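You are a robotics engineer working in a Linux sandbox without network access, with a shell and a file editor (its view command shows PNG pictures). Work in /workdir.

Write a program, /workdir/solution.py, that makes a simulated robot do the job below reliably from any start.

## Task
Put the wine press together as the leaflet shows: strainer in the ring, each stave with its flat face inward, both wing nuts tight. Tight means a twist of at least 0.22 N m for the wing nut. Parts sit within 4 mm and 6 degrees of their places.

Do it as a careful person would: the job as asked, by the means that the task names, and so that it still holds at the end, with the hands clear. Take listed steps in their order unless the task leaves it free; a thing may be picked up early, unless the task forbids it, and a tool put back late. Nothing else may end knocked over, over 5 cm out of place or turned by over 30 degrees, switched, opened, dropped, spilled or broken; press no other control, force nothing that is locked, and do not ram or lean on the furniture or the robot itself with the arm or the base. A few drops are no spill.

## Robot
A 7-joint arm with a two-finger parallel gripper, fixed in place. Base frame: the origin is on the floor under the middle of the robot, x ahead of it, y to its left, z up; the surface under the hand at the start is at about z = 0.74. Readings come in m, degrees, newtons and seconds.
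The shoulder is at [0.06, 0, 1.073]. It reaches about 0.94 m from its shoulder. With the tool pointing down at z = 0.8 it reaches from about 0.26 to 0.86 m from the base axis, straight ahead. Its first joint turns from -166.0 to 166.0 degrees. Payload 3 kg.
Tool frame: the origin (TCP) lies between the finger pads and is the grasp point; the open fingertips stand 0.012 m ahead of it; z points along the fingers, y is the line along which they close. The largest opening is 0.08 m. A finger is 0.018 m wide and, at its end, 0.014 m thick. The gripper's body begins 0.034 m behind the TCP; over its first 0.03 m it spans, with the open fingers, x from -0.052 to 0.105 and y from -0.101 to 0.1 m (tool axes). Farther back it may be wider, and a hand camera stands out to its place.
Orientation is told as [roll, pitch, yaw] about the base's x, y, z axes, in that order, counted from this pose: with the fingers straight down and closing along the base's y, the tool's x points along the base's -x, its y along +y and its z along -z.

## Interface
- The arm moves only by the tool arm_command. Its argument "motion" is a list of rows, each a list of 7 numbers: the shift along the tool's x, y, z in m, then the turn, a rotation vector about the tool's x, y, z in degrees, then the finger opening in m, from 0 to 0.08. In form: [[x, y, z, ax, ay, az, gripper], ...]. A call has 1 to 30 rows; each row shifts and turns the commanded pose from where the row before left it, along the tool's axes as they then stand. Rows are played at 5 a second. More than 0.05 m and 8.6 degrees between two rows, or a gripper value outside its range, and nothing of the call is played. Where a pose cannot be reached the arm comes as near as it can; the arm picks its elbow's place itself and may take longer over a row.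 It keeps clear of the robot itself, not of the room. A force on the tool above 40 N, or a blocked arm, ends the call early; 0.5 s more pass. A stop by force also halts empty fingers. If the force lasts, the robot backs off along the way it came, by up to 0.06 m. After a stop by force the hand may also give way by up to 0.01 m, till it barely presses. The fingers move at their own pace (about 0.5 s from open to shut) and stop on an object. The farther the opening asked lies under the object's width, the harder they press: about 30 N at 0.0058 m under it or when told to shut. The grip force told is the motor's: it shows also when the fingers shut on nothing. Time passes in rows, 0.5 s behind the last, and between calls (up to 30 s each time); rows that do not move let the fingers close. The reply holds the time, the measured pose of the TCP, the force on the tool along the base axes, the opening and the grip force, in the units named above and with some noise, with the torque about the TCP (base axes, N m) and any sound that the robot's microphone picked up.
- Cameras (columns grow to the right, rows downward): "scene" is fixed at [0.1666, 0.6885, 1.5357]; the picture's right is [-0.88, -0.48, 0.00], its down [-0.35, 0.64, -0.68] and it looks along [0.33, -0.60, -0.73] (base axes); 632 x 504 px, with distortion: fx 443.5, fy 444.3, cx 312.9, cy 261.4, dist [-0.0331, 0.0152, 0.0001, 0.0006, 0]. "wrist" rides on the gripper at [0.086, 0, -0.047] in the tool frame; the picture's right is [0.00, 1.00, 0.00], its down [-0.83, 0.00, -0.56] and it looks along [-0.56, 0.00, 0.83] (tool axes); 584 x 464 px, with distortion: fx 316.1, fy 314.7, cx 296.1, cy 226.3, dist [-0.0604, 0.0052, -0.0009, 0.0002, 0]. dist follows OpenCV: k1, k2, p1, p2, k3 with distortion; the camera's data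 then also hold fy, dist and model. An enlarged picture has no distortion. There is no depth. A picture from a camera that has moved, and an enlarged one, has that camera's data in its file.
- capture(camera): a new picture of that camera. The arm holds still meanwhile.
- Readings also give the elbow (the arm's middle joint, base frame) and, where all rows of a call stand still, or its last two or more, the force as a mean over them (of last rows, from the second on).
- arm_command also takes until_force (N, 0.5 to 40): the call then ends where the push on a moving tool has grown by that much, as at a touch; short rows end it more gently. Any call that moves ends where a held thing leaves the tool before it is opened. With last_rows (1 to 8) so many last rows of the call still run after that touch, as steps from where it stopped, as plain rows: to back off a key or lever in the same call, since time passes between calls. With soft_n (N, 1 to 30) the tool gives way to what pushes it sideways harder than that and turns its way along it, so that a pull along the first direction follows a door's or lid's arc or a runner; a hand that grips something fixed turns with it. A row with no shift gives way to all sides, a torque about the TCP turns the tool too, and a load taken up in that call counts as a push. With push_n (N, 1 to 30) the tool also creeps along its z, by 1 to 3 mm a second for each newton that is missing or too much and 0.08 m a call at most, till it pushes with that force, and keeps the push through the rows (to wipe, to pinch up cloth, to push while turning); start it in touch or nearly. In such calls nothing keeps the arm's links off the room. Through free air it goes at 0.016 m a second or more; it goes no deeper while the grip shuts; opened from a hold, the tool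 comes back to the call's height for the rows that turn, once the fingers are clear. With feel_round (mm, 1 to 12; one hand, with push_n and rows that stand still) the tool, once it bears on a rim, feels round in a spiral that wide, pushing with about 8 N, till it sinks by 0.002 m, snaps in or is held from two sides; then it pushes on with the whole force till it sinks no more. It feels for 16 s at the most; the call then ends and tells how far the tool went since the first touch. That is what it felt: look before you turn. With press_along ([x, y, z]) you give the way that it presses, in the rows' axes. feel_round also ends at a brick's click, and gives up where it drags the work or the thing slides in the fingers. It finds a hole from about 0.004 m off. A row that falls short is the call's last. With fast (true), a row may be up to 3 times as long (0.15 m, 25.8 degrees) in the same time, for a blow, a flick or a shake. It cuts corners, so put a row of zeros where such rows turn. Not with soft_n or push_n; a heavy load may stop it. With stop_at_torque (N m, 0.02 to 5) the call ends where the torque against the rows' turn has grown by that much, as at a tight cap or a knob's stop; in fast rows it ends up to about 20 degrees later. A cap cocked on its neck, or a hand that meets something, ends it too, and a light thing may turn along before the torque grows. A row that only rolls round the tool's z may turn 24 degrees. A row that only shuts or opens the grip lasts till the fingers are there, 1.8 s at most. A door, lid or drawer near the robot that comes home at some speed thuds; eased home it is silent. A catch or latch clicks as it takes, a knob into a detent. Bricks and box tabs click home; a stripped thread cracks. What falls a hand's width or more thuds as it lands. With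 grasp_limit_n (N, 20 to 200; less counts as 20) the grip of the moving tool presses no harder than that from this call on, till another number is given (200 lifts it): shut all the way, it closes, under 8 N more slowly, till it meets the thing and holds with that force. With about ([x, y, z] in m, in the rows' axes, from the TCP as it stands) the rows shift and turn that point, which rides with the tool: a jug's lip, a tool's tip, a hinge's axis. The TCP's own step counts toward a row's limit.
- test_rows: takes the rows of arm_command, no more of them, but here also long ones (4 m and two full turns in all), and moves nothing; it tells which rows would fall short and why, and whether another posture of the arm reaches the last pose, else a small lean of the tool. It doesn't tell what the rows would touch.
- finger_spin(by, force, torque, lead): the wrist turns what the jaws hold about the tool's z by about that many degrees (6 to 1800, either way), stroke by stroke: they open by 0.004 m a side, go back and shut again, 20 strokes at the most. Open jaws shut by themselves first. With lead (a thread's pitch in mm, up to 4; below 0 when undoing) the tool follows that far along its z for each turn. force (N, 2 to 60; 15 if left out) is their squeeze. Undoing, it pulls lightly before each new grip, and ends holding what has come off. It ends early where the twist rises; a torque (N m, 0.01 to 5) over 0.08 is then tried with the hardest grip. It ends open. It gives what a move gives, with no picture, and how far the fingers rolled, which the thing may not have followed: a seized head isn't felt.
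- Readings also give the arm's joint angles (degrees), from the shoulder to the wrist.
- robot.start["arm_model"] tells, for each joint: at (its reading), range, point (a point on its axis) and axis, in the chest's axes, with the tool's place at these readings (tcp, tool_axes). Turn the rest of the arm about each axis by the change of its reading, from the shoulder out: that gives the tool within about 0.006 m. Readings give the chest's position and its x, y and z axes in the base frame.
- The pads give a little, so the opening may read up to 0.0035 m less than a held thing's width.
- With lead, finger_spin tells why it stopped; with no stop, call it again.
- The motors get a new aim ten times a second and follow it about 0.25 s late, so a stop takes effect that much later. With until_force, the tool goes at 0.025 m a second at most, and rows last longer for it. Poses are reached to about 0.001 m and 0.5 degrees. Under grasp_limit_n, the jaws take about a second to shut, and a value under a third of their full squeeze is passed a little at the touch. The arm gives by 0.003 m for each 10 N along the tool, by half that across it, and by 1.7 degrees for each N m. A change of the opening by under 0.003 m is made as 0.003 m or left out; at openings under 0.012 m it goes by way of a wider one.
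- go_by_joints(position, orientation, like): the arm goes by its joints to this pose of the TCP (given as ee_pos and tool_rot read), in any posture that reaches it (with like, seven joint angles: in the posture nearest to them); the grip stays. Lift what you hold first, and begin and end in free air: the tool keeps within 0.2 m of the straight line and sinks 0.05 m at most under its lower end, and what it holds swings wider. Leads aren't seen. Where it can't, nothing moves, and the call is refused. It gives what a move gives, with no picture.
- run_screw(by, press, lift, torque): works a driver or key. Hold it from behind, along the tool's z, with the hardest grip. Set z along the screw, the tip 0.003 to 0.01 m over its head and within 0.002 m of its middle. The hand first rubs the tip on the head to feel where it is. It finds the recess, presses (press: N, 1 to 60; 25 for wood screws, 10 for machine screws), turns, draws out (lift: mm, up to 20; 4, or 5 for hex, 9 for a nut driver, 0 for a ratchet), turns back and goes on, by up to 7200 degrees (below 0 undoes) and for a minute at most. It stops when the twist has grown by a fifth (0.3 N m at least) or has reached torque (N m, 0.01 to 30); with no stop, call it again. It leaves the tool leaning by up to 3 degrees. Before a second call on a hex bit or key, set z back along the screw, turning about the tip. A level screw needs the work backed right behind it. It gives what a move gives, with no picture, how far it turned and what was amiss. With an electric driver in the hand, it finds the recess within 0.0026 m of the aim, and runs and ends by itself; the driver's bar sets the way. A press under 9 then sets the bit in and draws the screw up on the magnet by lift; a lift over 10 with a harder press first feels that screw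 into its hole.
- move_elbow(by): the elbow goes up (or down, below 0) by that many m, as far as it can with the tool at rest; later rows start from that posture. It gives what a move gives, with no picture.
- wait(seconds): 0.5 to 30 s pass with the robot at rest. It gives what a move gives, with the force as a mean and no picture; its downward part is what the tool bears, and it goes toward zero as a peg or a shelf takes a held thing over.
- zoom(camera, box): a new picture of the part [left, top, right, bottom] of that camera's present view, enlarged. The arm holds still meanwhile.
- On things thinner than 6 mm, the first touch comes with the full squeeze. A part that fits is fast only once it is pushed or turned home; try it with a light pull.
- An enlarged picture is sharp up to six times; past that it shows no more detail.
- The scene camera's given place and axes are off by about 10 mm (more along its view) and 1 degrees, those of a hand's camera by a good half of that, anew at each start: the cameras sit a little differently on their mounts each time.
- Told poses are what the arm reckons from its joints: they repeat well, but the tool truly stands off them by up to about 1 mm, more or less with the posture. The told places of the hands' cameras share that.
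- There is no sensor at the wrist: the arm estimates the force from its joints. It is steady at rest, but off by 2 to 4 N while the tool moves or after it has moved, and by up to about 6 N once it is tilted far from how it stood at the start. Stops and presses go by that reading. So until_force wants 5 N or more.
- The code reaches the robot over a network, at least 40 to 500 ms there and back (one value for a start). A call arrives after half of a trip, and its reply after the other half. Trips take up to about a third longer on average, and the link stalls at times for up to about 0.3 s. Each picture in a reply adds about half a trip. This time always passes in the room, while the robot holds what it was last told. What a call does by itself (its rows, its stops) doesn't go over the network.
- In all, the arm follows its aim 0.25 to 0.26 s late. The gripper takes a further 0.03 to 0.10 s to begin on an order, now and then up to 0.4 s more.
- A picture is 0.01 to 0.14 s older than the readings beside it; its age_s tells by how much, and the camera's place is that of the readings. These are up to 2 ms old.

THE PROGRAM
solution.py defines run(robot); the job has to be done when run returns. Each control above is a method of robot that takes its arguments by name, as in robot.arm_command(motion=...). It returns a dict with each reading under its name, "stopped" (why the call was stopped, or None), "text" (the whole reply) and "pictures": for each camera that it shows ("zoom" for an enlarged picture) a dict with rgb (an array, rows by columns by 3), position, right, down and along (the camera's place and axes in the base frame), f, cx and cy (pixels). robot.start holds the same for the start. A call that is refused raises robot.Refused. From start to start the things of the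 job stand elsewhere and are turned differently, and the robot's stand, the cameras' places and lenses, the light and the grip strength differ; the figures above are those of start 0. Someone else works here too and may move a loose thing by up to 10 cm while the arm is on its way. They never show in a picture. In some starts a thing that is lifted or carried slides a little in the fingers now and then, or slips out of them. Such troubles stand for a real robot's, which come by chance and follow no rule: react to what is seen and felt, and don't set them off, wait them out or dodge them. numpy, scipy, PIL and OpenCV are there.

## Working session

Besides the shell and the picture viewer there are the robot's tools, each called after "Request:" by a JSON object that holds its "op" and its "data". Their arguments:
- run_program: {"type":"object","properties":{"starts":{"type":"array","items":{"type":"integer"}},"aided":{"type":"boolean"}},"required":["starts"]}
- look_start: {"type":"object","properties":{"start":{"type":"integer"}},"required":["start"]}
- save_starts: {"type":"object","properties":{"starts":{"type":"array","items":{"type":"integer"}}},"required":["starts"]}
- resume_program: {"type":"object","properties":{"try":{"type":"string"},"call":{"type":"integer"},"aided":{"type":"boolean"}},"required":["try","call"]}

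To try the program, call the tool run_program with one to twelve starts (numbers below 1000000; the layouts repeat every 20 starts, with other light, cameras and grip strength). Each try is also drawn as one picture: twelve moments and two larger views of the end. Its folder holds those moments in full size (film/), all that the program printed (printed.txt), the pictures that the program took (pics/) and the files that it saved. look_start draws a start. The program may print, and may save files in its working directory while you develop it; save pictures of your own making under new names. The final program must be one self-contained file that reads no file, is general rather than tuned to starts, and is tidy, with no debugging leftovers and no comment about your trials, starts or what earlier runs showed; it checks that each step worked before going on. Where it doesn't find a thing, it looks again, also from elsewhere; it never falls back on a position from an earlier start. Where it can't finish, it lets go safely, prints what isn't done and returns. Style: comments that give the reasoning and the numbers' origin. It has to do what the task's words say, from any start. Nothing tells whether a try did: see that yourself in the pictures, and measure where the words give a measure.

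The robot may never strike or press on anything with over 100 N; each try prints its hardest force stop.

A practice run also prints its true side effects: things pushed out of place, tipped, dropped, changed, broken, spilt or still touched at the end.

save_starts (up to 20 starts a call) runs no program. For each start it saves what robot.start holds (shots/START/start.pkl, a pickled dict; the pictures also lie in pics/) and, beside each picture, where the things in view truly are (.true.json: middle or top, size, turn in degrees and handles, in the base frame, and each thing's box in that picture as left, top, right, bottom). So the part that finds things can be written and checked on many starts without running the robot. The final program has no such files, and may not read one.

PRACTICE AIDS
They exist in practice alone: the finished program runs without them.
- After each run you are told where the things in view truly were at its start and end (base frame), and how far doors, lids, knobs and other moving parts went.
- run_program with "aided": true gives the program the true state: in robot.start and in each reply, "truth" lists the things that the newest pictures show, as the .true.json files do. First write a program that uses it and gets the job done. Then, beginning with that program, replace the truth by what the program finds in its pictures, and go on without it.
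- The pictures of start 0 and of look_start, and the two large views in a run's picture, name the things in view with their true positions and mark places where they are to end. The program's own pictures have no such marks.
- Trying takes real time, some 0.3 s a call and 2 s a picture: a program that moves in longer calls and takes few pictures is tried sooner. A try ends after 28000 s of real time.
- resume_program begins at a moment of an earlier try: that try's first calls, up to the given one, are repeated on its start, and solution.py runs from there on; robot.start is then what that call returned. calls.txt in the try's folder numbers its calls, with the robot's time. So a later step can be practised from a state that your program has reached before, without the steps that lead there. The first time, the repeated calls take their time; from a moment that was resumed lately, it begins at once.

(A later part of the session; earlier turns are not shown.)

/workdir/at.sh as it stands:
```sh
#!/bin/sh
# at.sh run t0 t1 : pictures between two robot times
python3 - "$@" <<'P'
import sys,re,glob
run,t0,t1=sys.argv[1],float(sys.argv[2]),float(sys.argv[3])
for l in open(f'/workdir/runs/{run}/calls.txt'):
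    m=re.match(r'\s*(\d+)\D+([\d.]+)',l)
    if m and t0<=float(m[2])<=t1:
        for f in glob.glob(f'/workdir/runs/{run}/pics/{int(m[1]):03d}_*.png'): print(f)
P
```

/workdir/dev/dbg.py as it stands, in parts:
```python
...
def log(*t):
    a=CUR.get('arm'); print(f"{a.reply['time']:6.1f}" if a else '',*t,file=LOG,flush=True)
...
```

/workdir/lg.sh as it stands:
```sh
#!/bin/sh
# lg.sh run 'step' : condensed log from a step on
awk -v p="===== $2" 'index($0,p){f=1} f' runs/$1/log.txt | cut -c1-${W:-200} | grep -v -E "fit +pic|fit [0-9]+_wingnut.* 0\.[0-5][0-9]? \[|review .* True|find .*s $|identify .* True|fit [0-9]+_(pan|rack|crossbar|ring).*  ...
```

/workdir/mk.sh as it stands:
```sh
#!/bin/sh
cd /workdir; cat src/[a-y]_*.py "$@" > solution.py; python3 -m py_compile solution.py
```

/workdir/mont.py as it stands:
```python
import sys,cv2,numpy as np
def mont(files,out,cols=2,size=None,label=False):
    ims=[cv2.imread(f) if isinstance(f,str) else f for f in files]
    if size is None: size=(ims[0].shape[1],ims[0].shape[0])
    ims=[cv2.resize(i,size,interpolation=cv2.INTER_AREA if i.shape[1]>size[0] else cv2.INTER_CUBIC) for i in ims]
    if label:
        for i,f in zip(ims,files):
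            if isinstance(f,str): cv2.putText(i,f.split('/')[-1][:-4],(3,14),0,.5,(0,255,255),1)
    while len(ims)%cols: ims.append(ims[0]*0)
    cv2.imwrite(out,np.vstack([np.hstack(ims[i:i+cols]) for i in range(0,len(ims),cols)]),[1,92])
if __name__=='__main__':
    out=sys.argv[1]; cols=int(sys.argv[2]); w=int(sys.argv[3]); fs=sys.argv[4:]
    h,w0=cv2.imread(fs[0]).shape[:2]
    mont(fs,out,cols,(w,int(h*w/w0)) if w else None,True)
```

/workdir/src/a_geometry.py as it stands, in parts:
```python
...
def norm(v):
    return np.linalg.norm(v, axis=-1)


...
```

```bash
cd /workdir; ./mk.sh; cp solution.py bak/solution_ctx9_start.py; ./lg.sh 037_start26 "wing nut 2 2" | cut -c1-220 | grep -v "^.*fit " | head -90; cat runs/037_start26/printed.txt; ls runs/037_start26 | tail -30
```

```text
1745.6 ===== wing nut 2 2
1745.6   choose 0.2s cost 0 open 0.000 [[0.59, 147.9, -18.07, -28.8]]
1750.0 identify wing nut 4s False
1750.0 identify wing nut 4s False
1750.0 identify wing nut 4s False
1750.0   choose 0.4s cost 8 open 0.000 [[0.56, -0.08, 0.03, 19.0]]
1757.4   choose 1.3s cost 0 open 0.000 [[0.48, 27.35, -15.62, 30.2]]
1763.7 identify wing nut 4s False
1763.7 identify wing nut 4s False
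1763.7 identify wing nut 4s False
1763.7   choose 0.4s cost 0 open 0.000 [[0.69, -86.36, 33.93, 2.16]]
1770.3 identify wing nut 4s False
1770.3 identify wing nut 4s False
1770.3 identify wing nut 4s False
1770.3   choose 0.4s cost 0 open 0.000 [[0.38, -83.47, 33.78, 3.87]]
1775.1 identify wing nut 3s False
1775.1 identify wing nut 3s False
1775.1 identify wing nut 3s False
1775.1   choose 0.4s cost 8 open 0.000 [[0.55, -0.08, 0.03, 19.0]]
1780.6   choose 1.3s cost 0 open 0.000 [[0.5, 27.46, -15.68, 30.17]]
1787.1 identify wing nut 4s False
1787.1 identify wing nut 4s False
1787.1 identify wing nut 4s False
1787.1   choose 0.4s cost 0 open 0.000 [[0.51, 27.51, -15.7, 30.16]]
1790.6 identify wing nut 3s False
1790.6 identify wing nut 3s False
1790.6 identify wing nut 3s False
1790.6   choose 0.4s cost 0 open 0.000 [[0.43, 27.02, -15.44, 30.29]]
1794.2 identify wing nut 3s False
1794.2 identify wing nut 3s False
1794.2 identify wing nut 3s False
1794.2   choose 0.4s cost 0 open 0.000 [[0.58, -0.07, 0.04, 34.0]]
1798.6   choose 1.4s cost 0 open 0.000 [[0.48, -0.07, 0.04, 34.0]]
1805.6 identify wing nut 4s False
1805.6 identify wing nut 4s False
1805.6 identify wing nut 4s False
1805.6   choose 0.4s cost 0 open 0.000 [[0.75, 148.38, -17.83, -28.95]]
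1813.4 identify wing nut 6s False
1813.4 identify wing nut 6s False
1813.4 identify wing nut 6s False
1813.4   choose 1.0s cost 0 open 0.000 [[0.41, 26.89, -15.38, 30.32]]
1821.5 identify wing nut 6s False
1821.5 identify wing nut 6s False
1821.5 identify wing nut 6s False
1821.5   choose 0.5s cost 0 open 0.000 [[0.58, -0.07, 0.04, 34.0]]
1826.2   choose 1.5s cost 0 open 0.000 [[0.63, -86.02, 33.92, 2.36]]
1833.5 identify wing nut 5s False
1833.5 identify wing nut 5s False
1833.5 identify wing nut 5s False
1833.5   choose 0.4s cost 0 open 0.000 [[0.41, -83.84, 33.8, 3.65]]
1837.7 identify wing nut 3s False
1837.7 identify wing nut 3s False
1837.7 identify wing nut 3s False
1837.7   choose 0.4s cost 0 open 0.000 [[0.41, -83.88, 33.81, 3.62]]
1841.1 identify wing nut 3s False
1841.1 identify wing nut 3s False
1841.1 identify wing nut 3s False
1841.1   choose 0.5s cost 8 open 0.000 [[0.55, -0.08, 0.03, 19.0]]
1847.2   choose 1.4s cost 0 open 0.000 [[0.64, -86.07, 33.92, 2.33]]
1855.6 identify wing nut 5s False
1855.6 identify wing nut 5s False
1855.6 identify wing nut 5s False
1855.6   choose 0.4s cost 0 open 0.000 [[0.64, -86.08, 33.92, 2.32]]
1859.1 identify wing nut 3s False
1859.1 identify wing nut 3s False
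1859.1 identify wing nut 3s False
1859.1   choose 0.4s cost 0 open 0.000 [[0.63, -86.05, 33.92, 2.34]]
1862.6 identify wing nut 3s False
1862.6 identify wing nut 3s False
1862.6 identify wing nut 3s False
1862.6   choose 0.4s cost 0 open 0.000 [[0.58, -0.07, 0.04, 34.0]]
1869.7   choose 1.2s cost 0 open 0.000 [[0.87, 180.04, 0.02, -34.0]]
1886.5   UNTWIST [ 0.3 -0.1 -0.3][-0.1 -0.2  0. ] [58.5, -0.3, 15.5, 116.4, 0.0, 64.1, -180.1] | p [0.2119 0.5286 1.0881] pol [180.  -0.   0.] F [1.1, 0.6, -2.4] T [0.16, 0.1, -0.11] w 0.0 
1890.4 identify wing nut 11s False
1890.4 identify wing nut 11s False
1890.4 identify wing nut 11s False
1890.4   choose 0.6s cost 0 open 0.000 [[0.83, 180.04, 0.02, -34.0]]
1894.9 !! choose no pose of the hand is both in reach and clear
1894.9 !! take no pose of the hand is both in reach and clear
1894.9 !! set_down no pose of the hand is both in reach and clear
1898.9 recover  2s 
1898.9 ===== wing nut 2 3
1898.9   choose 0.2s cost 0 open 0.000 [[0.84, 180.04, 0.02, -34.0]]
1901.7 !! choose no pose of the hand is both in reach and clear
1901.7 !! take no pose of the hand is both in reach and clear
1901.7 !! set_down no pose of the hand is both in reach and clear
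1905.9 recover  2s 
1905.9 ===== wing nut 2 4
1905.9   choose 0.3s cost 0 open 0.000 [[0.84, 148.55, -17.74, -29.01]]
1909.1 !! choose no pose of the hand is both in reach and clear
wing nut 2: the arm did not get to its aim (stopped in row 4: the held thing left the tool; the commanded pose is now the measured one)
wing nut 2: the arm did not get to its aim (stopped in row 7: the held thing left the tool; the commanded pose is now the measured one)
wing nut 2: no pose of the hand is both in reach and clear
wing nut 2: no pose of the hand is both in reach and clear
wing nut 2: no pose of the hand is both in reach and clear
wing nut 2: no pose of the hand is both in reach and clear
Traceback (most recent call last):
  File "solution.py", line 2280, in run
    try: _run(robot)
         ~~~~^^^^^^^
  File "solution.py", line 2198, in run
    undone = list(itertools.dropwhile(lambda step: job.persist(*step), job.steps()))
  File "solution.py", line 2198, in <lambda>
    undone = list(itertools.dropwhile(lambda step: job.persist(*step), job.steps()))
                                                   ~~~~~~~~~~~^^^^^^^
  File "solution.py", line 2177, in persist
    action()
    ~~~~~~^^
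  File "solution.py", line 2271, in go
    if self.setbacks>5 or self.arm.reply["time"]>3300: raise RuntimeError('dev abort')
                                                       ^^^^^^^^^^^^^^^^^^^^^^^^^^^^^^^
RuntimeError: dev abort

real 2048
978_wingnut.jpg
979_wingnut.jpg
980_wingnut.jpg
981_wingnut.jpg
982_wingnut.jpg
983_wingnut.jpg
984_wingnut.jpg
985_wingnut.jpg
986_wingnut.jpg
987_wingnut.jpg
988_wingnut.jpg
989_wingnut.jpg
990_wingnut.jpg
991_wingnut.jpg
992_wingnut.jpg
993_wingnut.jpg
994_wingnut.jpg
995_wingnut.jpg
996_wingnut.jpg
997_wingnut.jpg
998_wingnut.jpg
999_wingnut.jpg
calls.txt
film
film.png
fits.pkl
log.txt
pics
printed.txt
solution.py
```

```bash
cd /workdir; for r in runs/037_*; do echo "== $r: $(tail -1 $r/log.txt | cut -c1-20)"; cat $r/printed.txt | cut -c1-160; done
```

```text
== runs/037_start12: 1492.9   UNTWIST [-0
wing nut 2: the arm did not get to its aim (stopped in row 12: the held thing left the tool; the commanded pose is now the measured one)
The wine press is assembled.
real 1731
== runs/037_start18: 1342.3 recover  1s 
The wine press is assembled.
real 1630
== runs/037_start20: 1582.7 recover  1s 
hoop: the hoop is no longer where it was
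The wine press is assembled.
real 1822
== runs/037_start21: 1931.2 recover  1s 
finding the parts: the ring is nowhere to be seen
finding the parts: the ring is nowhere to be seen
stave 2: the arm did not get to its aim (stopped in row 4: the held thing left the tool; the commanded pose is now the measured one)
The wine press is assembled.
real 2225
== runs/037_start22: 1317.9 recover  1s 
finding the parts: the ring was not to be seen from enough sides
The wine press is assembled.
real 1632
== runs/037_start23: 1330.0 recover  1s 
The wine press is assembled.
real 1671
== runs/037_start24: 2110.3 recover  2s 
ring: the ring is no longer where it was
wing nut 2: the fingers did not close on the wing nut
The wine press is assembled.
real 2283
== runs/037_start25: 1671.8 recover  1s 
The wine press is assembled.
real 1938
== runs/037_start26: 1919.9 ===== wing nu
wing nut 2: the arm did not get to its aim (stopped in row 4: the held thing left the tool; the commanded pose is now the measured one)
wing nut 2: the arm did not get to its aim (stopped in row 7: the held thing left the tool; the commanded pose is now the measured one)
wing nut 2: no pose of the hand is both in reach and clear
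wing nut 2: no pose of the hand is both in reach and clear
wing nut 2: no pose of the hand is both in reach and clear
wing nut 2: no pose of the hand is both in reach and clear
Traceback (most recent call last):
  File "solution.py", line 2280, in run
    try: _run(robot)
         ~~~~^^^^^^^
  File "solution.py", line 2198, in run
    undone = list(itertools.dropwhile(lambda step: job.persist(*step), job.steps()))
  File "solution.py", line 2198, in <lambda>
    undone = list(itertools.dropwhile(lambda step: job.persist(*step), job.steps()))
                                                   ~~~~~~~~~~~^^^^^^^
  File "solution.py", line 2177, in persist
    action()
    ~~~~~~^^
  File "solution.py", line 2271, in go
    if self.setbacks>5 or self.arm.reply["time"]>3300: raise RuntimeError('dev abort')
                                                       ^^^^^^^^^^^^^^^^^^^^^^^^^^^^^^^
RuntimeError: dev abort

real 2048
== runs/037_start27: 1662.6 recover  1s 
wing nut 2: the fingers did not close on the wing nut
The wine press is assembled.
real 2029
== runs/037_start32: 1804.1 recover  1s 
strainer: the arm did not get to its aim (stopped in row 4: the held thing left the tool; the commanded pose is now the measured one)
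The wine press is assembled.
real 2007
== runs/037_start38: 1599.1 recover  1s 
strainer: the strainer met something on its way down
strainer: the strainer met something on its way down
strainer: the strainer is no longer where it was
The wine press is assembled.
real 1869
```

```bash
cd /workdir; awk '$1>1885 && $1<1902' runs/037_start26/log.txt | cut -c1-200 | awk '!/fit/ || $6>0.4' | head -40; awk '$1>1735 && $1<1751' runs/037_start26/log.txt | cut -c1-250 | tail -22
```

```text
1886.5   UNTWIST [ 0.3 -0.1 -0.3][-0.1 -0.2  0. ] [58.5, -0.3, 15.5, 116.4, 0.0, 64.1, -180.1] | p [0.2119 0.5286 1.0881] pol [180.  -0.   0.] F [1.1, 0.6, -2.4] T [0.16, 0.1, -0.11] w 0.0 
1890.4 identify wing nut 11s False
1890.4 identify wing nut 11s False
1890.4 identify wing nut 11s False
1890.4   choose 0.6s cost 0 open 0.000 [[0.83, 180.04, 0.02, -34.0]]
1894.9   fit 943_wingnut pic 288  0.41 [ 1.9 -0.1 -0. ][-0.1  1.  -1.9] [[0.3626 0.8354 0.7501] yaw 81.5 lean 89.9]
1894.9   fit 947_wingnut pic 288  0.44 [ 0.2  5.4 -0. ][-0.1 -7.3  0.7] [[0.3935 0.7942 0.7502] yaw 144.9 lean 90.0]
1894.9   fit 951_wingnut pic 288  0.44 [ 4.3 -6.2 -0.1][-3.2 -9.  -0.3] [[0.3911 0.8142 0.7501] yaw -47.2 lean 89.7]
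1894.9   fit 952_wingnut pic 288  0.54 [7.7 8.7 0.7][ 5.9 -9.8  6.8] [[0.3944 0.8291 0.7509] yaw -48.0 lean 93.2]
1894.9 identify wing nut 4s True
1894.9 identify wing nut 4s True
1894.9 identify wing nut 4s True
1894.9 find wing nut 115s 
1894.9 find wing nut 115s 
1894.9 !! choose no pose of the hand is both in reach and clear
1894.9 !! take no pose of the hand is both in reach and clear
1894.9 !! set_down no pose of the hand is both in reach and clear
1898.9 recover  2s 
1898.9 ===== wing nut 2 3
1898.9   choose 0.2s cost 0 open 0.000 [[0.84, 180.04, 0.02, -34.0]]
1901.7   fit 954_wingnut pic 289  0.6 [ 0.  -1.5 -0.3][-1.2 -1.9  0. ] [[0.3945 0.8276 0.7506] yaw -50.6 lean 91.9]
1901.7   fit 955_wingnut pic 289  0.57 [ 0.4 -1.9 -0.3][-2.  -1.8  2.4] [[0.3948 0.8271 0.7506] yaw -51.7 lean 91.9]
1901.7   fit 956_wingnut pic 289  0.5 [-2.8  1.9  0. ][ 0.2 -0.7 -6.1] [[0.3916 0.8309 0.7509] yaw -47.9 lean 93.2]
1901.7   fit 960_wingnut pic 289  0.41 [ 5.8 -2.1  0. ][ 0.   0.  13.1] [[0.3923 0.8073 0.7406] yaw -51.4 lean 0.0]
1901.7   fit 961_wingnut pic 289  0.46 [ 7.6  9.4 -0.2][-0.8  2.   3.6] [[0.3976 0.8286 0.7545] yaw -46.6 lean 117.1]
1901.7   fit 962_wingnut pic 289  0.44 [1.7 1.8 0.1][ 0.8 -5.9 -2.1] [[0.3622 0.835  0.7503] yaw 83.7 lean 90.7]
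1901.7   fit 964_wingnut pic 289  0.44 [ 2.4  0.8 -0.1][ 0.7 -5.1 11.9] [[0.3628 0.834  0.7501] yaw 84.4 lean 89.6]
1901.7   fit 965_wingnut pic 289  0.41 [-3.  -1.7 -0. ][-0.1  9.4 -0.8] [[0.3893 0.8124 0.7502] yaw -46.2 lean 89.9]
1901.7   fit 967_wingnut pic 289  0.46 [ 0.2 15.3  0.4][-1.8 10.2 -3. ] [[0.3925 0.8294 0.7506] yaw -44.8 lean 91.7]
1901.7 identify wing nut 3s True
1901.7 identify wing nut 3s True
1901.7 identify wing nut 3s True
1901.7 find wing nut 3s 
1901.7 find wing nut 3s 
1901.7 !! choose no pose of the hand is both in reach and clear
1901.7 !! take no pose of the hand is both in reach and clear
1901.7 !! set_down no pose of the hand is both in reach and clear
1735.5   fit 880_wingnut pic 261 HELD 0.58 [-4.4 -6.  -8.8][-10.9  -2.3   3.3] [[0.5357 0.4182 1.0139] yaw -43.8 lean 9.6]
1735.5   fit 881_wingnut pic 261 HELD 0.55 [-2.  -0.5 -7.4][-2.6  1.  -1.6] [[0.5382 0.4237 1.0153] yaw -30.7 lean 17.2]
1735.5   fit 882_wingnut pic 261 HELD 0.48 [-0.1 -2.1 -6.5][-6.9 -3.9  3.1] [[0.54   0.4221 1.0162] yaw -61.5 lean 12.4]
1735.5   fit 883_wingnut pic 261 HELD 0.44 [-5.9 -7.2  6.1][-5.5 -2.2  0.1] [[0.5224 0.4058 1.0301] yaw -45.5 lean 25.6]
1735.5   fit 884_wingnut pic 261 HELD 0.4 [-3.2 -3.9  6.7][-8.  -0.2 -1.6] [[0.5251 0.4091 1.0307] yaw -30.8 lean 27.8]
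1735.5   fit 885_wingnut pic 261 HELD 0.41 [-3.8 -2.7  6.4][-4.4  0.4 -0. ] [[0.5246 0.4103 1.0304] yaw -63.5 lean 24.1]
1735.5   fit 886_pan pic 262  0.89 [-1.  -0.3 -0. ][ 0.  0. -0.] [[0.4586 0.3466 0.7395] yaw -136.6 lean 0.0]
1735.5 review  3s True
1735.5   fit 887_crossbar pic 263  0.81 [-0.3  0.1  0.3][ 0.  -0.  -0.1] [[0.4592 0.3467 0.8804] yaw 42.9 lean 0.0]
1735.5   fit 888_stud pic 264  0.75 [-0.7 -0.3  0. ][-0. -0.  0.] [[0.5344 0.418  0.9358] yaw -136.7 lean 0.0]
1735.5 bring  14s 
1742.6   STOP 11 {} | p [0.5363 0.4194 0.9974] pol [182.  -1.  21.] F [0.9, -0.7, -1.5] T [0.3, 0.11, -0.15] w 0.0351 stopped in row 7: the held thing left the tool; th
1742.6 !! set_in the arm did not get to its aim (stopped in row 7: the held thing left the tool; the commanded pose is now the measured one)
1745.6 recover  2s 
1745.6 ===== wing nut 2 2
1745.6   choose 0.2s cost 0 open 0.000 [[0.59, 147.9, -18.07, -28.8]]
1750.0   fit 889_wingnut pic 265  0.16 [0.6 1.  0.4][-0.5  6.1  2.8] [[0.5348 0.4186 0.9266] yaw -44.2 lean 6.1]
1750.0   fit 890_wingnut pic 265  0.0 [0. 0. 0.][0. 0. 0.] [[0.5371 0.409  0.7406] yaw -64.6 lean 0.0]
1750.0 identify wing nut 4s False
1750.0 identify wing nut 4s False
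1750.0 identify wing nut 4s False
1750.0   choose 0.4s cost 8 open 0.000 [[0.56, -0.08, 0.03, 19.0]]
```

View /workdir/runs/037_start26/film.png

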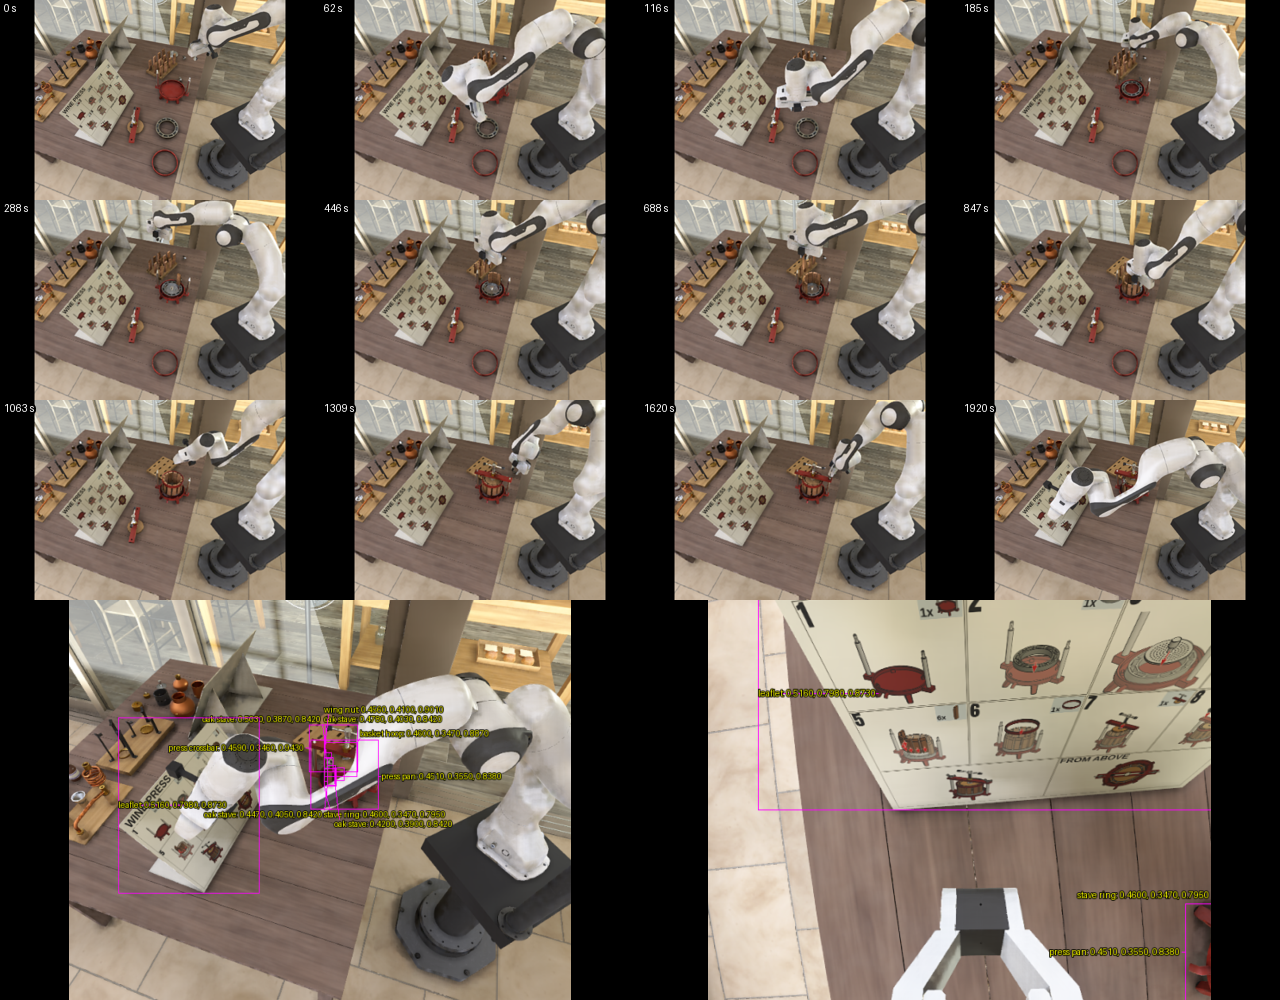

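```bash
cd /workdir; ./at.sh 037_start26 1730 1800; ls runs/037_start26/pics | grep png | awk 'NR>=260 && NR<=275'
```

```text
/workdir/runs/037_start26/pics/1083_zoom.png
/workdir/runs/037_start26/pics/1087_wrist.png
/workdir/runs/037_start26/pics/1088_zoom.png
/workdir/runs/037_start26/pics/1092_zoom.png
/workdir/runs/037_start26/pics/1102_zoom.png
/workdir/runs/037_start26/pics/1103_wrist.png
/workdir/runs/037_start26/pics/1109_zoom.png
/workdir/runs/037_start26/pics/1120_zoom.png
841_wrist.png
842_zoom.png
846_zoom.png
855_zoom.png
856_wrist.png
857_zoom.png
861_zoom.png
862_zoom.png
869_zoom.png
875_zoom.png
879_zoom.png
883_wrist.png
884_zoom.png
888_zoom.png
897_zoom.png
898_wrist.png
```

```bash
cd /workdir; grep -n -E "^ *(111[0-9]|112[0-9]|113[0-9]|114[0-9])" runs/037_start26/calls.txt | cut -c1-150; P=runs/037_start26/pics; ls $P | grep png | sort -n | awk -F_ '$1>=1100 && $1<1175' | tr '\n' ' '; python3 mont.py v/a.jpg 4 400 $(ls $P | grep png | sort -n | awk -F_ -v p=$P '$1>=1100 && $1<1175 {print p"/"$0}' | head -16)
```

```text
1110:1110 1787.5 s zoom
1111:1111 1788.2 s test_rows
1112:1112 1789.4 s arm_command
1113:1113 1790.6 s arm_command
1114:1114 1791.0 s zoom
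1115:1115 1791.6 s test_rows
1116:1116 1793.0 s arm_command
1117:1117 1794.2 s arm_command
1118:1118 1794.6 s zoom
1119:1119 1795.3 s test_rows
1120:1120 1797.3 s arm_command
1121:1121 1798.6 s arm_command
1122:1122 1799.0 s capture
1123:1123 1801.6 s test_rows
1124:1124 1804.3 s arm_command
1125:1125 1805.6 s arm_command
1126:1126 1805.9 s zoom
1127:1127 1806.5 s test_rows
1128:1128 1812.2 s arm_command
1129:1129 1813.4 s arm_command
1130:1130 1813.7 s zoom
1131:1131 1815.3 s test_rows
1132:1132 1820.2 s arm_command
1133:1133 1821.5 s arm_command
1134:1134 1821.9 s zoom
1135:1135 1822.6 s test_rows
1136:1136 1824.8 s arm_command
1137:1137 1826.2 s arm_command
1138:1138 1826.5 s capture
1139:1139 1829.2 s test_rows
1140:1140 1832.2 s arm_command
1141:1141 1833.5 s arm_command
1142:1142 1833.8 s zoom
1143:1143 1834.4 s test_rows
1144:1144 1836.5 s arm_command
1145:1145 1837.7 s arm_command
1146:1146 1838.0 s zoom
1147:1147 1838.7 s test_rows
1148:1148 1839.9 s arm_command
1149:1149 1841.1 s arm_command
1102_zoom.png 1103_wrist.png 1109_zoom.png 1120_zoom.png 1126_wrist.png 1127_zoom.png 1131_zoom.png 1140_zoom.png 1141_wrist.png 1142_zoom.png 1143_zoom.png 1151_zoom.png 1155_wrist.png 1159_zoom.png 1163_zoom.png 1167_zoom.png 1171_wrist.png 
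```

View /workdir/v/a.jpg

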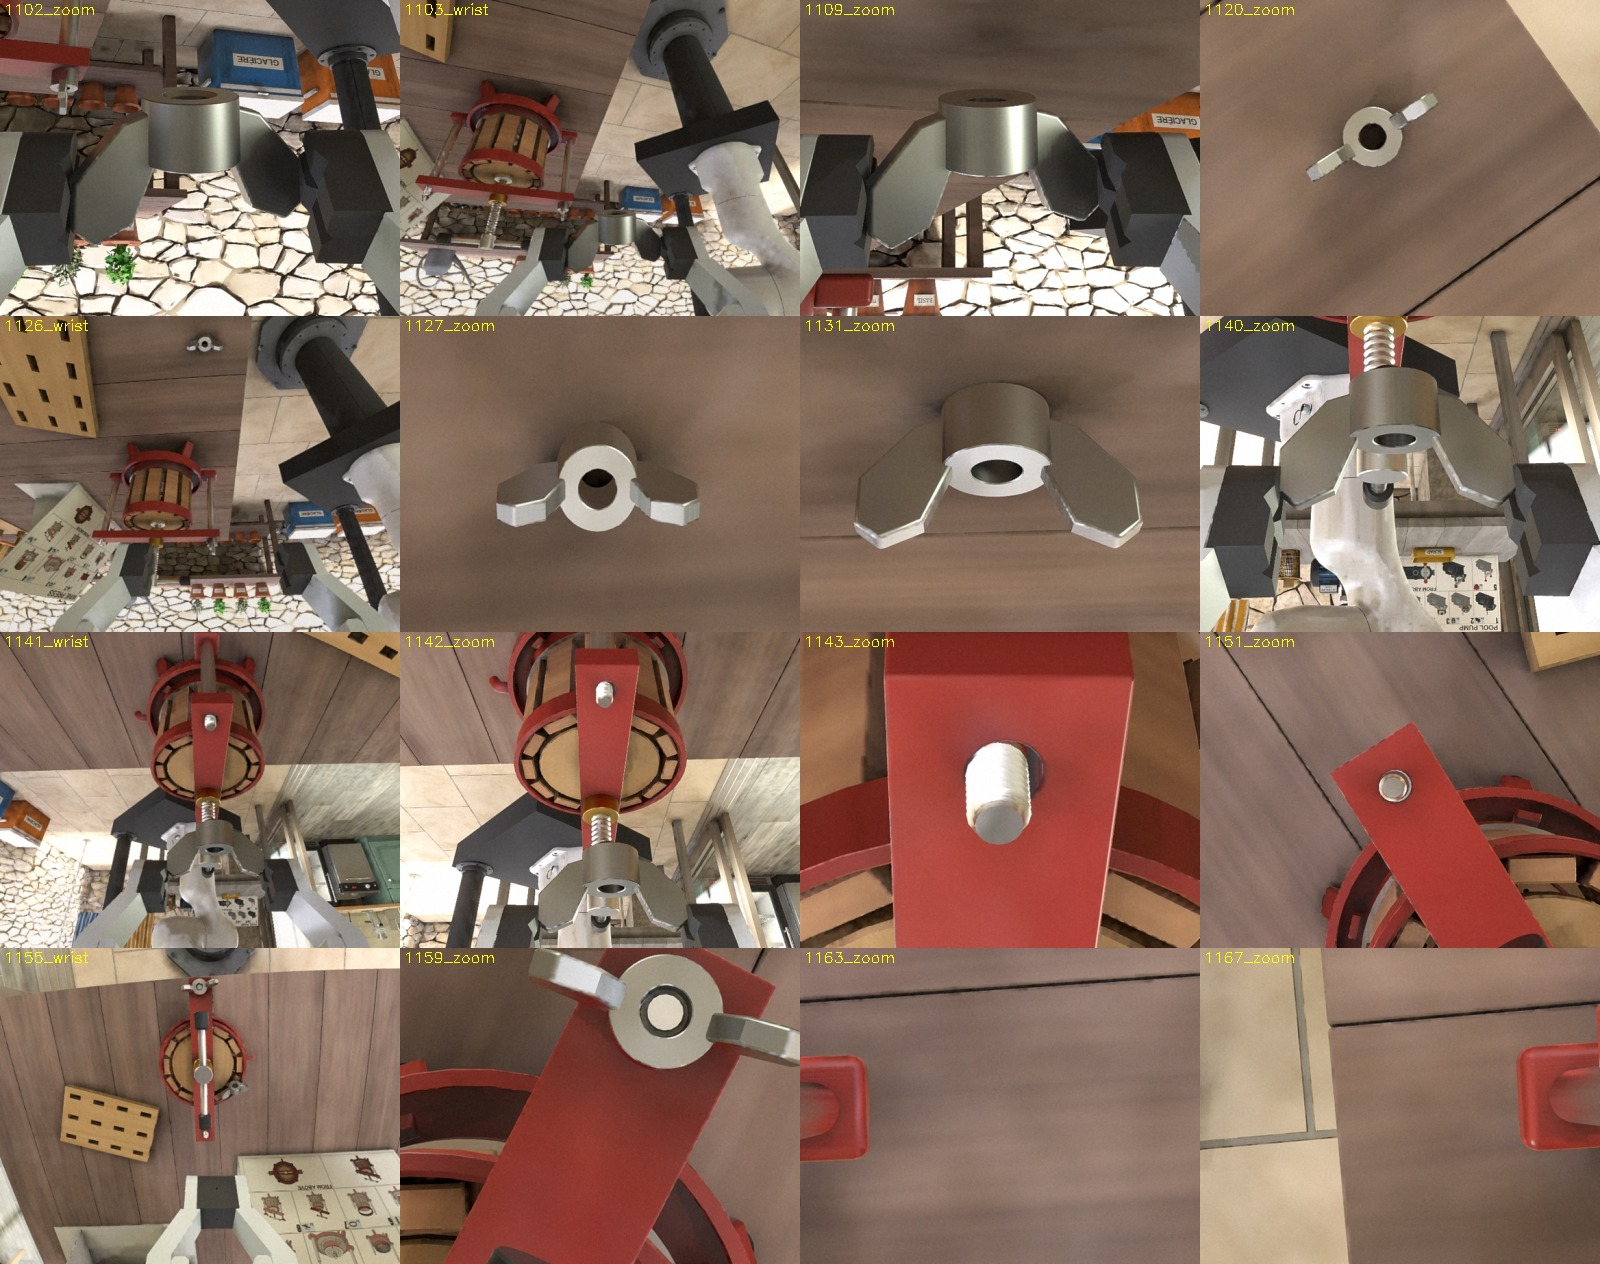

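```bash
cd /workdir; for r in runs/0{2[5-9],3[0-7]}_*; do [ -f $r/log.txt ] || continue; awk -v r=$r '/=====/{s=$0} /STOP.*left the tool/{print r, s, "|", $0}' $r/log.txt | cut -c6-190; done; ls -d runs/0{2[5-9],3[0-7]}_* | wc -l
```

```text
025_start15  598.2 ===== stave 9 0 |  615.4   STOP 19 {} | p [0.6523 0.2171 1.007 ] pol [114.   0.   0.] F [-0.3, -0.2, 2.0] T [-0.02, 0.03, -0.05] w 0.0 stopped in row 4: the held thin
025_start6  184.3 ===== stave 1 0 |  203.4   STOP 4 {} | p [0.8123 0.2256 0.8732] pol [99. -1. -0.] F [0.8, 0.9, -1.4] T [-0.22, -0.08, 0.04] w 0.0 stopped in row 4: the held thing left
025_start6  246.5 ===== stave 2 0 |  270.7   STOP 4 {} | p [0.738  0.377  0.8737] pol [-93.  -0.   0.] F [0.2, -0.4, -0.9] T [-0.19, -0.07, -0.17] w 0.0 stopped in row 4: the held thing
025_start6  273.3 ===== stave 2 1 |  289.4   STOP 3 {} | p [0.7619 0.3273 0.8737] pol [-89.  -1.   0.] F [0.5, 0.5, -0.8] T [-0.03, -0.05, -0.2] w 0.0 stopped in row 3: the held thing l
025_start6  402.9 ===== stave 3 1 |  419.1   STOP 3 {} | p [0.6904 0.3543 0.8737] pol [-93.  -1.   0.] F [0.3, 1.5, -2.1] T [-0.24, -0.12, 0.03] w 0.0 stopped in row 3: the held thing l
025_start6  421.7 ===== stave 3 2 |  441.0   STOP 28 {} | p [0.6693 0.3232 1.055 ] pol [-53.  -0.   0.] F [1.3, 0.0, -1.3] T [0.11, 0.15, -0.02] w 0.0 stopped in row 11: the held thing 
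025_start6  933.4 ===== stave 7 1 | 1038.1   STOP 25 {} | p [0.2393 0.4945 1.0493] pol [ 18. -15.  45.] F [1.3, 0.6, -0.3] T [-0.16, 0.05, -0.37] w 0.0 stopped in row 24: the held thing
025_start6 1274.5 ===== stave 9 0 | 1349.0   STOP 4 {} | p [0.7631 0.326  0.8738] pol [91. -0.  0.] F [0.4, 1.4, -1.0] T [-0.13, -0.08, 0.04] w 0.0 stopped in row 4: the held thing left
027_start15  100.8 ===== crossbar 0 |  122.5   STOP 18 {} | p [0.4    0.5803 1.0698] pol [41. -0.  0.] F [1.0, 1.6, 1.4] T [-0.19, 0.06, -0.04] w 0.0 stopped in row 10: the held thing l
027_start15  234.9 ===== wing nut 1 3 |  380.0   STOP 4 {} | p [0.272  0.4664 0.7805] pol [115.  -2.  -1.] F [1.1, -0.2, 0.2] T [0.03, 0.04, 0.1] w 0.0 stopped in row 4: the held thing 
027_start15  382.4 ===== wing nut 1 4 |  567.4   STOP 8 {} | p [0.2735 0.4664 0.9425] pol [115.  -2.  -1.] F [1.6, 0.5, 0.6] T [-0.13, 0.15, -0.09] w 0.0 stopped in row 4: the held thin
027_start6   96.1 ===== crossbar 0 |  115.8   STOP 21 {} | p [0.3336 0.6698 1.0167] pol [81. -0.  0.] F [0.4, 0.2, -0.6] T [-0.01, 0.02, 0.06] w 0.0 stopped in row 4: the held thing lef
027_start6  535.5 ===== wing nut 1 2 |  560.5   STOP 4 {} | p [0.3872 0.2688 0.9738] pol [66. 28. -9.] F [0.1, -0.9, -1.2] T [0.13, 0.22, 0.1] w 0.0 stopped in row 4: the held thing lef
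027_start6  563.2 ===== wing nut 1 3 |  594.2   STOP 3 {} | p [0.3838 0.2722 0.9728] pol [63. 19. -6.] F [0.8, 0.1, -1.6] T [0.0, 0.34, 0.12] w 0.0 stopped in row 3: the held thing left
027_start6  596.6 ===== wing nut 1 4 |  620.4   STOP 4 {} | p [0.3827 0.2703 0.9734] pol [ 61.  26. -14.] F [-1.4, 0.0, -0.8] T [-0.05, 0.03, -0.03] w 0.0 stopped in row 4: the held thi
027_start6  623.1 ===== wing nut 1 5 |  646.5   STOP 3 {} | p [0.3814 0.2697 0.9742] pol [59. 17. -8.] F [-0.1, 0.5, -1.4] T [0.16, 0.03, 0.05] w 0.0 stopped in row 3: the held thing le
027_start6  648.9 ===== wing nut 1 6 |  674.2   STOP 4 {} | p [0.3807 0.2635 0.9741] pol [ 47.  21. -19.] F [-1.3, 0.3, -2.2] T [0.11, 0.05, 0.07] w 0.0 stopped in row 4: the held thing
027_start6  676.6 ===== wing nut 1 7 |  702.4   STOP 4 {} | p [0.3806 0.2697 0.9736] pol [61. 18. -9.] F [0.3, 0.1, -0.7] T [0.0, 0.19, 0.07] w 0.0 stopped in row 4: the held thing left
027_start6  704.8 ===== wing nut 1 8 |  727.2   STOP 3 {} | p [0.3799 0.2694 0.9775] pol [58.  8. -6.] F [-0.7, 1.0, -1.3] T [-0.18, -0.14, 0.06] w 0.0 stopped in row 3: the held thing 
027_start6  729.8 ===== wing nut 1 9 |  752.4   STOP 4 {} | p [0.379  0.2683 0.9766] pol [ 58.  17. -11.] F [-1.2, -0.2, -2.5] T [0.05, -0.16, -0.14] w 0.0 stopped in row 4: the held th
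028_start0  151.7 ===== strainer 0 |  174.6   STOP 15 {} | p [ 0.2887 -0.2526  0.8967] pol [-12.   0.  -0.] F [1.3, 1.7, 0.9] T [-0.08, 0.22, -0.16] w 0.0 stopped in row 3: the held thi
028_start0 1083.0 ===== hoop 1 | 1237.3   STOP 7 {} | p [0.3847 0.304  0.9092] pol [-28.   0.   0.] F [0.5, 1.3, 1.0] T [-0.09, 0.13, -0.24] w 0.0 stopped in row 4: the held thing left 
028_start0 1503.8 ===== hoop 3 | 1700.3   STOP 3 {} | p [0.3218 0.321  0.7842] pol [-96.  -0.  -0.] F [0.5, 1.1, 1.1] T [-0.05, -0.09, -0.26] w 0.0 stopped in row 3: the held thing left
028_start0 1703.0 ===== hoop 4 | 1872.5   STOP 10 {} | p [0.4147 0.4126 0.7808] pol [-95.  -0.   1.] F [0.6, 1.9, 2.3] T [-0.16, 0.06, -0.15] w 0.0 stopped in row 10: the held thing lef
028_start0 2154.2 ===== hoop 6 | 2356.8   STOP 7 {} | p [0.4145 0.415  0.9561] pol [85.  0. -0.] F [1.1, 1.7, 1.6] T [-0.01, 0.14, -0.07] w 0.0 stopped in row 5: the held thing left the
028_start0 2652.5 ===== hoop 8 | 2779.2   STOP 10 {} | p [0.3222 0.4147 0.867 ] pol [-13.  -2.   0.] F [1.4, 2.7, 2.7] T [-0.18, 0.18, 0.01] w 0.0 stopped in row 6: the held thing left 
028_start6  664.7 ===== stave 10 0 |  682.8   STOP 4 {} | p [0.6941 0.2308 0.8727] pol [96.  0. -0.] F [1.6, 0.9, -1.2] T [-0.2, 0.05, -0.04] w 0.0 stopped in row 4: the held thing left
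028_start6 1160.1 ===== hoop 1 | 1346.9   STOP 7 {} | p [0.2168 0.5485 0.8988] pol [61. -0. -0.] F [1.1, 1.7, -1.1] T [-0.17, 0.1, -0.05] w 0.0 stopped in row 4: the held thing left the
028_start6 2688.1 ===== hoop 7 | 2856.0   STOP 7 {} | p [0.0353 0.5857 0.8902] pol [163.   0.  -0.] F [1.1, 0.0, 0.3] T [0.0, 0.21, 0.04] w 0.0 stopped in row 3: the held thing left the
029_start15  237.2 ===== stave 2 0 |  256.5   STOP 22 {} | p [0.764  0.2506 1.0337] pol [115.   1.   0.] F [1.3, -1.4, 1.8] T [0.13, 0.2, 0.06] w 0.0 stopped in row 5: the held thing le
030_start15 1886.2 ===== wing nut 1 4 | 1960.7   STOP 13 {} | p [0.2994 0.4506 0.979 ] pol [-2.  0. 10.] F [1.5, -0.6, 2.1] T [0.16, 0.22, -0.06] w 0.0 stopped in row 4: the held thing 
030_start15 1962.9 ===== wing nut 1 5 | 2218.7   STOP 4 {} | p [0.2997 0.4496 0.7874] pol [148.   1.  -0.] F [1.6, -0.6, 0.4] T [0.12, 0.21, -0.04] w 0.0 stopped in row 4: the held thin
034_start15  598.7 ===== stave 10 0 |  622.0   STOP 27 {} | p [0.6791 0.3402 1.0391] pol [13. -0. -0.] F [2.8, -1.5, 0.7] T [0.05, 0.41, 0.03] w 0.0 stopped in row 18: the held thing le
034_start2  229.1 ===== stave 1 0 |  251.1   STOP 4 {} | p [0.775  0.1591 0.8744] pol [-64.   0.   0.] F [-2.0, 1.3, 1.0] T [-0.08, -0.26, -0.1] w 0.0 stopped in row 4: the held thing l
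034_start2 1326.1 ===== wing nut 1 0 | 1355.4   STOP 17 {} | p [0.5079 0.0425 0.9544] pol [86. 20. -1.] F [-0.1, 1.6, 1.9] T [-0.11, -0.08, -0.06] w 0.0 stopped in row 4: the held thing
034_start2 1358.1 ===== wing nut 1 1 | 1458.2   STOP 1 {'grasp_limit_n': 200} | p [0.515  0.0404 0.7581] pol [-65.  27.  12.] F [-2.2, -1.0, 0.9] T [0.14, -0.32, -0.12] w 0.0 stopped in
035_start0  107.8 ===== ring 0 |  131.6   STOP 14 {} | p [0.342  0.2277 0.9012] pol [-28.   0.  -0.] F [0.2, 1.9, 1.5] T [-0.23, 0.02, -0.03] w 0.0 stopped in row 4: the held thing left
035_start0  884.8 ===== hoop 0 |  906.8   STOP 17 {} | p [0.3244 0.3833 0.8908] pol [20.  0. -0.] F [0.9, 1.4, 0.9] T [-0.17, 0.07, -0.22] w 0.0 stopped in row 3: the held thing left th
035_start0  980.2 ===== laying out a wing nut 1 | 1033.6   STOP 10 {} | p [ 0.3166 -0.4043  0.7938] pol [-63. -20. -11.] F [0.6, -0.2, 2.0] T [0.02, 0.08, -0.16] w 0.0 stopped in row 9:
035_start0 1036.2 ===== laying out a wing nut 2 | 1089.6   STOP 11 {} | p [ 0.3138 -0.408   0.968 ] pol [ 88. -28.   1.] F [1.3, 0.1, 1.3] T [-0.01, 0.05, -0.22] w 0.0 stopped in row 11
035_start0 1487.5 ===== wing nut 2 0 | 1522.5   STOP 4 {} | p [0.361  0.3706 0.788 ] pol [100.  20.   3.] F [-0.2, 0.9, 0.5] T [-0.04, -0.01, -0.12] w 0.0 stopped in row 4: the held thi
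035_start6  975.3 ===== crossbar 0 |  996.7   STOP 21 {} | p [0.3339 0.6707 0.8864] pol [80.  0.  0.] F [1.5, 1.4, 0.1] T [-0.38, 0.2, -0.01] w 0.0 stopped in row 1: the held thing left
035_start6 1260.5 ===== wing nut 2 0 | 1342.4   STOP 4 {} | p [0.5633 0.0784 0.7881] pol [100.  20.   3.] F [0.6, 0.3, -1.5] T [0.04, 0.05, -0.02] w 0.0 stopped in row 4: the held thing
035_start8  141.2 ===== strainer 0 |  164.4   STOP 15 {} | p [0.4577 0.2565 0.9785] pol [-56.  -0.   0.] F [1.2, 1.5, 0.6] T [-0.4, 0.14, -0.05] w 0.0 stopped in row 9: the held thing l
035_start8  215.9 ===== stave 1 0 |  237.2   STOP 18 {} | p [0.7358 0.2819 0.978 ] pol [-53.  -0.  -0.] F [-0.2, 1.3, 1.6] T [-0.28, 0.02, 0.08] w 0.0 stopped in row 4: the held thing l
036_start11  238.8 ===== stave 2 0 |  259.1   STOP 24 {} | p [0.6726 0.2925 0.9735] pol [-54.  16.  12.] F [0.4, 0.0, 1.0] T [-0.05, -0.13, -0.16] w 0.0 stopped in row 4: the held thing
036_start11  261.0 ===== stave 2 1 |  340.1   STOP 3 {} | p [0.6553 0.2642 0.8842] pol [37.  0.  0.] F [-0.9, -0.6, -1.2] T [-0.04, -0.34, -0.09] w 0.0 stopped in row 3: the held thing 
036_start11 1554.2 ===== stave 11 0 | 1635.8   STOP 3 {} | p [0.6453 0.249  0.89  ] pol [39. -0. -0.] F [0.2, -0.8, -2.3] T [0.08, -0.17, -0.16] w 0.0 stopped in row 3: the held thing l
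036_start13  224.2 ===== stave 1 0 |  242.4   STOP 4 {} | p [0.6635 0.2582 0.8721] pol [116.   0.  -0.] F [0.0, 1.2, -0.6] T [-0.13, -0.11, -0.01] w 0.0 stopped in row 4: the held thing
036_start13  594.4 ===== stave 7 0 |  612.0   STOP 4 {} | p [0.5447 0.2919 0.8735] pol [-71.  -1.  -1.] F [-0.6, -0.4, 1.1] T [0.08, -0.25, 0.08] w 0.0 stopped in row 4: the held thing 
036_start13  718.7 ===== stave 8 0 |  740.7   STOP 44 {} | p [0.5777 0.2103 1.0392] pol [-40.   0.   0.] F [-1.0, 1.3, 1.3] T [-0.22, -0.07, 0.1] w 0.0 stopped in row 9: the held thing 
036_start13 1717.8 ===== laying out a wing nut 0 | 1753.8   STOP 24 {} | p [0.0222 0.5123 0.9725] pol [ 26. -22.  45.] F [-0.6, 2.0, 1.0] T [0.0, -0.25, 0.04] w 0.0 stopped in row 24: t
036_start15  631.8 ===== stave 10 0 |  651.9   STOP 15 {} | p [0.6326 0.3132 1.0394] pol [142.  -1.  -0.] F [1.6, -1.6, 2.2] T [0.14, 0.12, 0.06] w 0.0 stopped in row 11: the held thing
036_start15 1168.8 ===== wing nut 1 0 | 1197.2   STOP 33 {} | p [0.3219 0.4736 1.0503] pol [ 5. -0.  0.] F [1.4, 0.2, 1.9] T [-0.04, 0.16, -0.15] w 0.0 stopped in row 12: the held thing
036_start8  759.4 ===== hoop 0 |  781.3   STOP 20 {} | p [0.2084 0.604  0.9718] pol [164.   0.  -0.] F [-0.2, 1.3, 0.6] T [-0.3, -0.09, 0.08] w 0.0 stopped in row 11: the held thing lef
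036_start8  833.4 ===== laying out a wing nut 0 |  864.5   STOP 4 {} | p [0.6846 0.0012 0.7789] pol [ 39.  14. -17.] F [2.0, 0.1, 1.6] T [-0.3, 0.28, 0.2] w 0.0 stopped in row 4: the he
036_start9  835.6 ===== laying out a wing nut 0 |  865.3   STOP 16 {} | p [ 0.4183 -0.137   0.8629] pol [-29.  -6. -11.] F [-0.8, 0.2, 1.3] T [-0.01, -0.07, 0.03] w 0.0 stopped in row 3
037_start12 1249.3 ===== wing nut 2 0 | 1284.9   STOP 20 {} | p [ 0.4069 -0.1924  1.046 ] pol [31.  5. -8.] F [-0.4, 0.6, -0.1] T [-0.05, -0.24, 0.05] w 0.0 stopped in row 12: the held 
037_start21  445.6 ===== stave 2 0 |  463.1   STOP 4 {} | p [0.7129 0.2739 0.8739] pol [119.   0.   0.] F [0.4, 1.5, -2.1] T [0.01, -0.06, -0.08] w 0.0 stopped in row 4: the held thing 
037_start26 1494.6 ===== wing nut 2 0 | 1532.8   STOP 17 {} | p [ 0.7256 -0.0157  0.9538] pol [ 60. -26.  14.] F [0.4, 0.3, -2.6] T [0.12, 0.02, 0.03] w 0.0 stopped in row 4: the held t
037_start26 1535.8 ===== wing nut 2 1 | 1742.6   STOP 11 {} | p [0.5363 0.4194 0.9974] pol [182.  -1.  21.] F [0.9, -0.7, -1.5] T [0.3, 0.11, -0.15] w 0.0351 stopped in row 7: the held 
037_start32  174.9 ===== strainer 0 |  220.5   STOP 13 {} | p [ 0.4127 -0.2602  0.907 ] pol [-54.   0.  -0.] F [1.0, 1.1, -1.3] T [-0.02, -0.02, 0.0] w 0.0 stopped in row 4: the held th
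49
```

```bash
cd /workdir; cat dev/lib.py; cat dev/ed.py; cat > dev/t50.py <<'E'
import re,glob,sys
# first HELD fit per picture with best share: slide sizes
for d in sorted(glob.glob('/workdir/runs/03[2-7]_*')):
    try: L=open(d+'/log.txt').read().split('\n')
    except: continue
    pics={}
    for l in L:
        m=re.match(r'\s*([\d.]+)\s+fit \d+_(\w+) pic (\d+) HELD ([\d.]+) \[(.*?)\]\[(.*?)\] \[\[(.*?)\]',l)
        if m: pics.setdefault(int(m[3]),[]).append((float(m[1]),m[2],float(m[4]),[float(x) for x in m[5].split()],[float(x) for x in m[6].split()],[float(x) for x in m[7].split()]))
    out=[]
    for n,f in pics.items():
        best=max(f,key=lambda x:x[2]); f0=f[0]
        import numpy as np
        start=np.array(f0[5])-np.array(f0[3])/1e3
        s=(np.array(best[5])-start)*1e3
        if np.linalg.norm(s)>3.5 and best[2]>.6: out.append(f'{best[0]:.0f}:{best[1]}{s.round(0).astype(int).tolist()}')
    print(d[14:],' '.join(out))
E
python3 dev/t50.py
```

```text
import glob,pickle,json,sys,os
sys.path.insert(0,'/workdir')
from mont import mont
for f in sorted(glob.glob('/workdir/src/[a-y]_*.py')): exec(compile(open(f).read(),f,'exec'))
np.set_printoptions(precision=4,suppress=True,linewidth=200)
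def rgb(pic): return np.clip(np.exp(pic.log)-16,0,255).astype(np.uint8)[:,:,::-1].copy()
def draw(pic,body,others=(),im=None,col=None):
    im=rgb(pic) if im is None else im; e=Edges(pic,body,others)
    if len(e.points)==0: return im
    limit=max(1.0,0.00035/pic.pixel_size(e.points[0]));o,f=e.nearest(2.5*limit)
    for u,ok in zip(e.pixels,f&(abs(o)<limit)): cv2.circle(im,tuple((u*16).astype(int)),18,col or ((0,255,0) if ok else (255,0,255)),-1,cv2.LINE_AA,4)
    return im
def loadpic(path,corr=None):
    d=json.load(open(path[:-4]+'.json'));d['rgb']=cv2.imread(path)[:,:,::-1]; return Picture(d,corr)
SH={'pan':PAN,'ring':RING,'strainer':STRAINER,'rack':RACK,'hoop':HOOP,'crossbar':CROSSBAR,'wing nut':NUT,'stave':STAVE,'stud':STUD}
class Run:
    def __init__(s,name):
        s.dir=glob.glob(f'/workdir/runs/{name}*')[0]; s.fits=pickle.load(open(s.dir+'/fits.pkl','rb'))
        s.files=[f for f in sorted(glob.glob(s.dir+'/pics/*.png'),key=lambda f:int(f.split('/')[-1].split('_')[0])) if '/000_' not in f and 'scene' not in f]
    def get(s,n,name=None):
        f=[f for f in s.fits if f[0]==n and name in(None,f[1])][-1]
        pic=loadpic(s.files[n-1],f[4]); pic.screen=place(hand_shapes(f[6])[:4],f[5]); pic.tool=f[5]
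        return pic,f[2],[i for nm,T in f[8] for i in place(SH[nm],T)]
import os
os.chdir('/workdir')
def sub(f,a,b):
    s=open(f).read(); assert s.count(a)>=1,(f,a); open(f,'w').write(s.replace(a,b,1))
def span(f,a,b,new):
    s=open(f).read(); i=s.index(a); j=s.index(b,i) if b else len(s); open(f,'w').write(s[:i]+new+s[j:])
A,B,C,D,E_,S,F,G=['src/'+n for n in ('a_geometry.py','b_vision.py','c_arm.py','d_bench.py','e_handler.py','f_strays.py','g_nuts.py','h_job.py')]
034_start14 678:stave[4, 2, 2] 819:stave[-6, 0, -1]
034_start15 
034_start2 
034_start3 
034_start4 142:ring[-1, -1, -5]
034_start5 
035_start0 209:strainer[0, 0, -7]
035_start15 416:strainer[-1, 0, -6]
035_start5 
035_start6 382:stave[0, 0, -21] 825:hoop[1, 0, -4] 1295:wingnut[0, 12, 2]
035_start7 
035_start8 985:stave[0, 4, -1]
036_start11 
036_start12 438:stave[0, 0, 27] 444:stave[0, 0, 5] 456:stave[2, 1, -11] 469:stave[-2, -2, -13] 481:stave[-2, 4, -12] 500:stave[-2, -3, -10] 516:stave[0, 4, -11] 528:stave[1, -1, -8]
036_start13 206:strainer[0, 1, -7] 1668:stave[0, 0, -9]
036_start15 147:ring[0, 1, -6] 870:stave[0, 1, -21]
036_start16 
036_start17 
036_start18 411:stave[2, 6, 0]
036_start8 435:stave[2, 2, -15] 448:stave[-1, 0, -9] 463:stave[-5, -2, 0]
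036_start9 307:stave[2, -2, -13] 333:stave[-3, 7, -8]
037_start12 
037_start18 492:stave[-2, 2, -3]
037_start20 
037_start21 424:stave[-5, 2, -1] 852:stave[3, 0, 1]
037_start22 
037_start23 733:stave[-4, -1, -4]
037_start24 
037_start25 721:stave[-1, 2, 7]
037_start26 906:stave[-4, 3, -3] 1096:wingnut[3, -2, 1] 1736:wingnut[0, 0, -7]
037_start27 121:ring[0, 0, -5] 404:stave[0, 1, -20] 540:stave[-1, -2, -24] 583:stave[0, 0, -18]
037_start32 850:stave[0, 3, -1] 924:stave[-3, 3, -8] 1400:wingnut[1, 1, -4]
037_start38 201:strainer[1, 6, 1]
```

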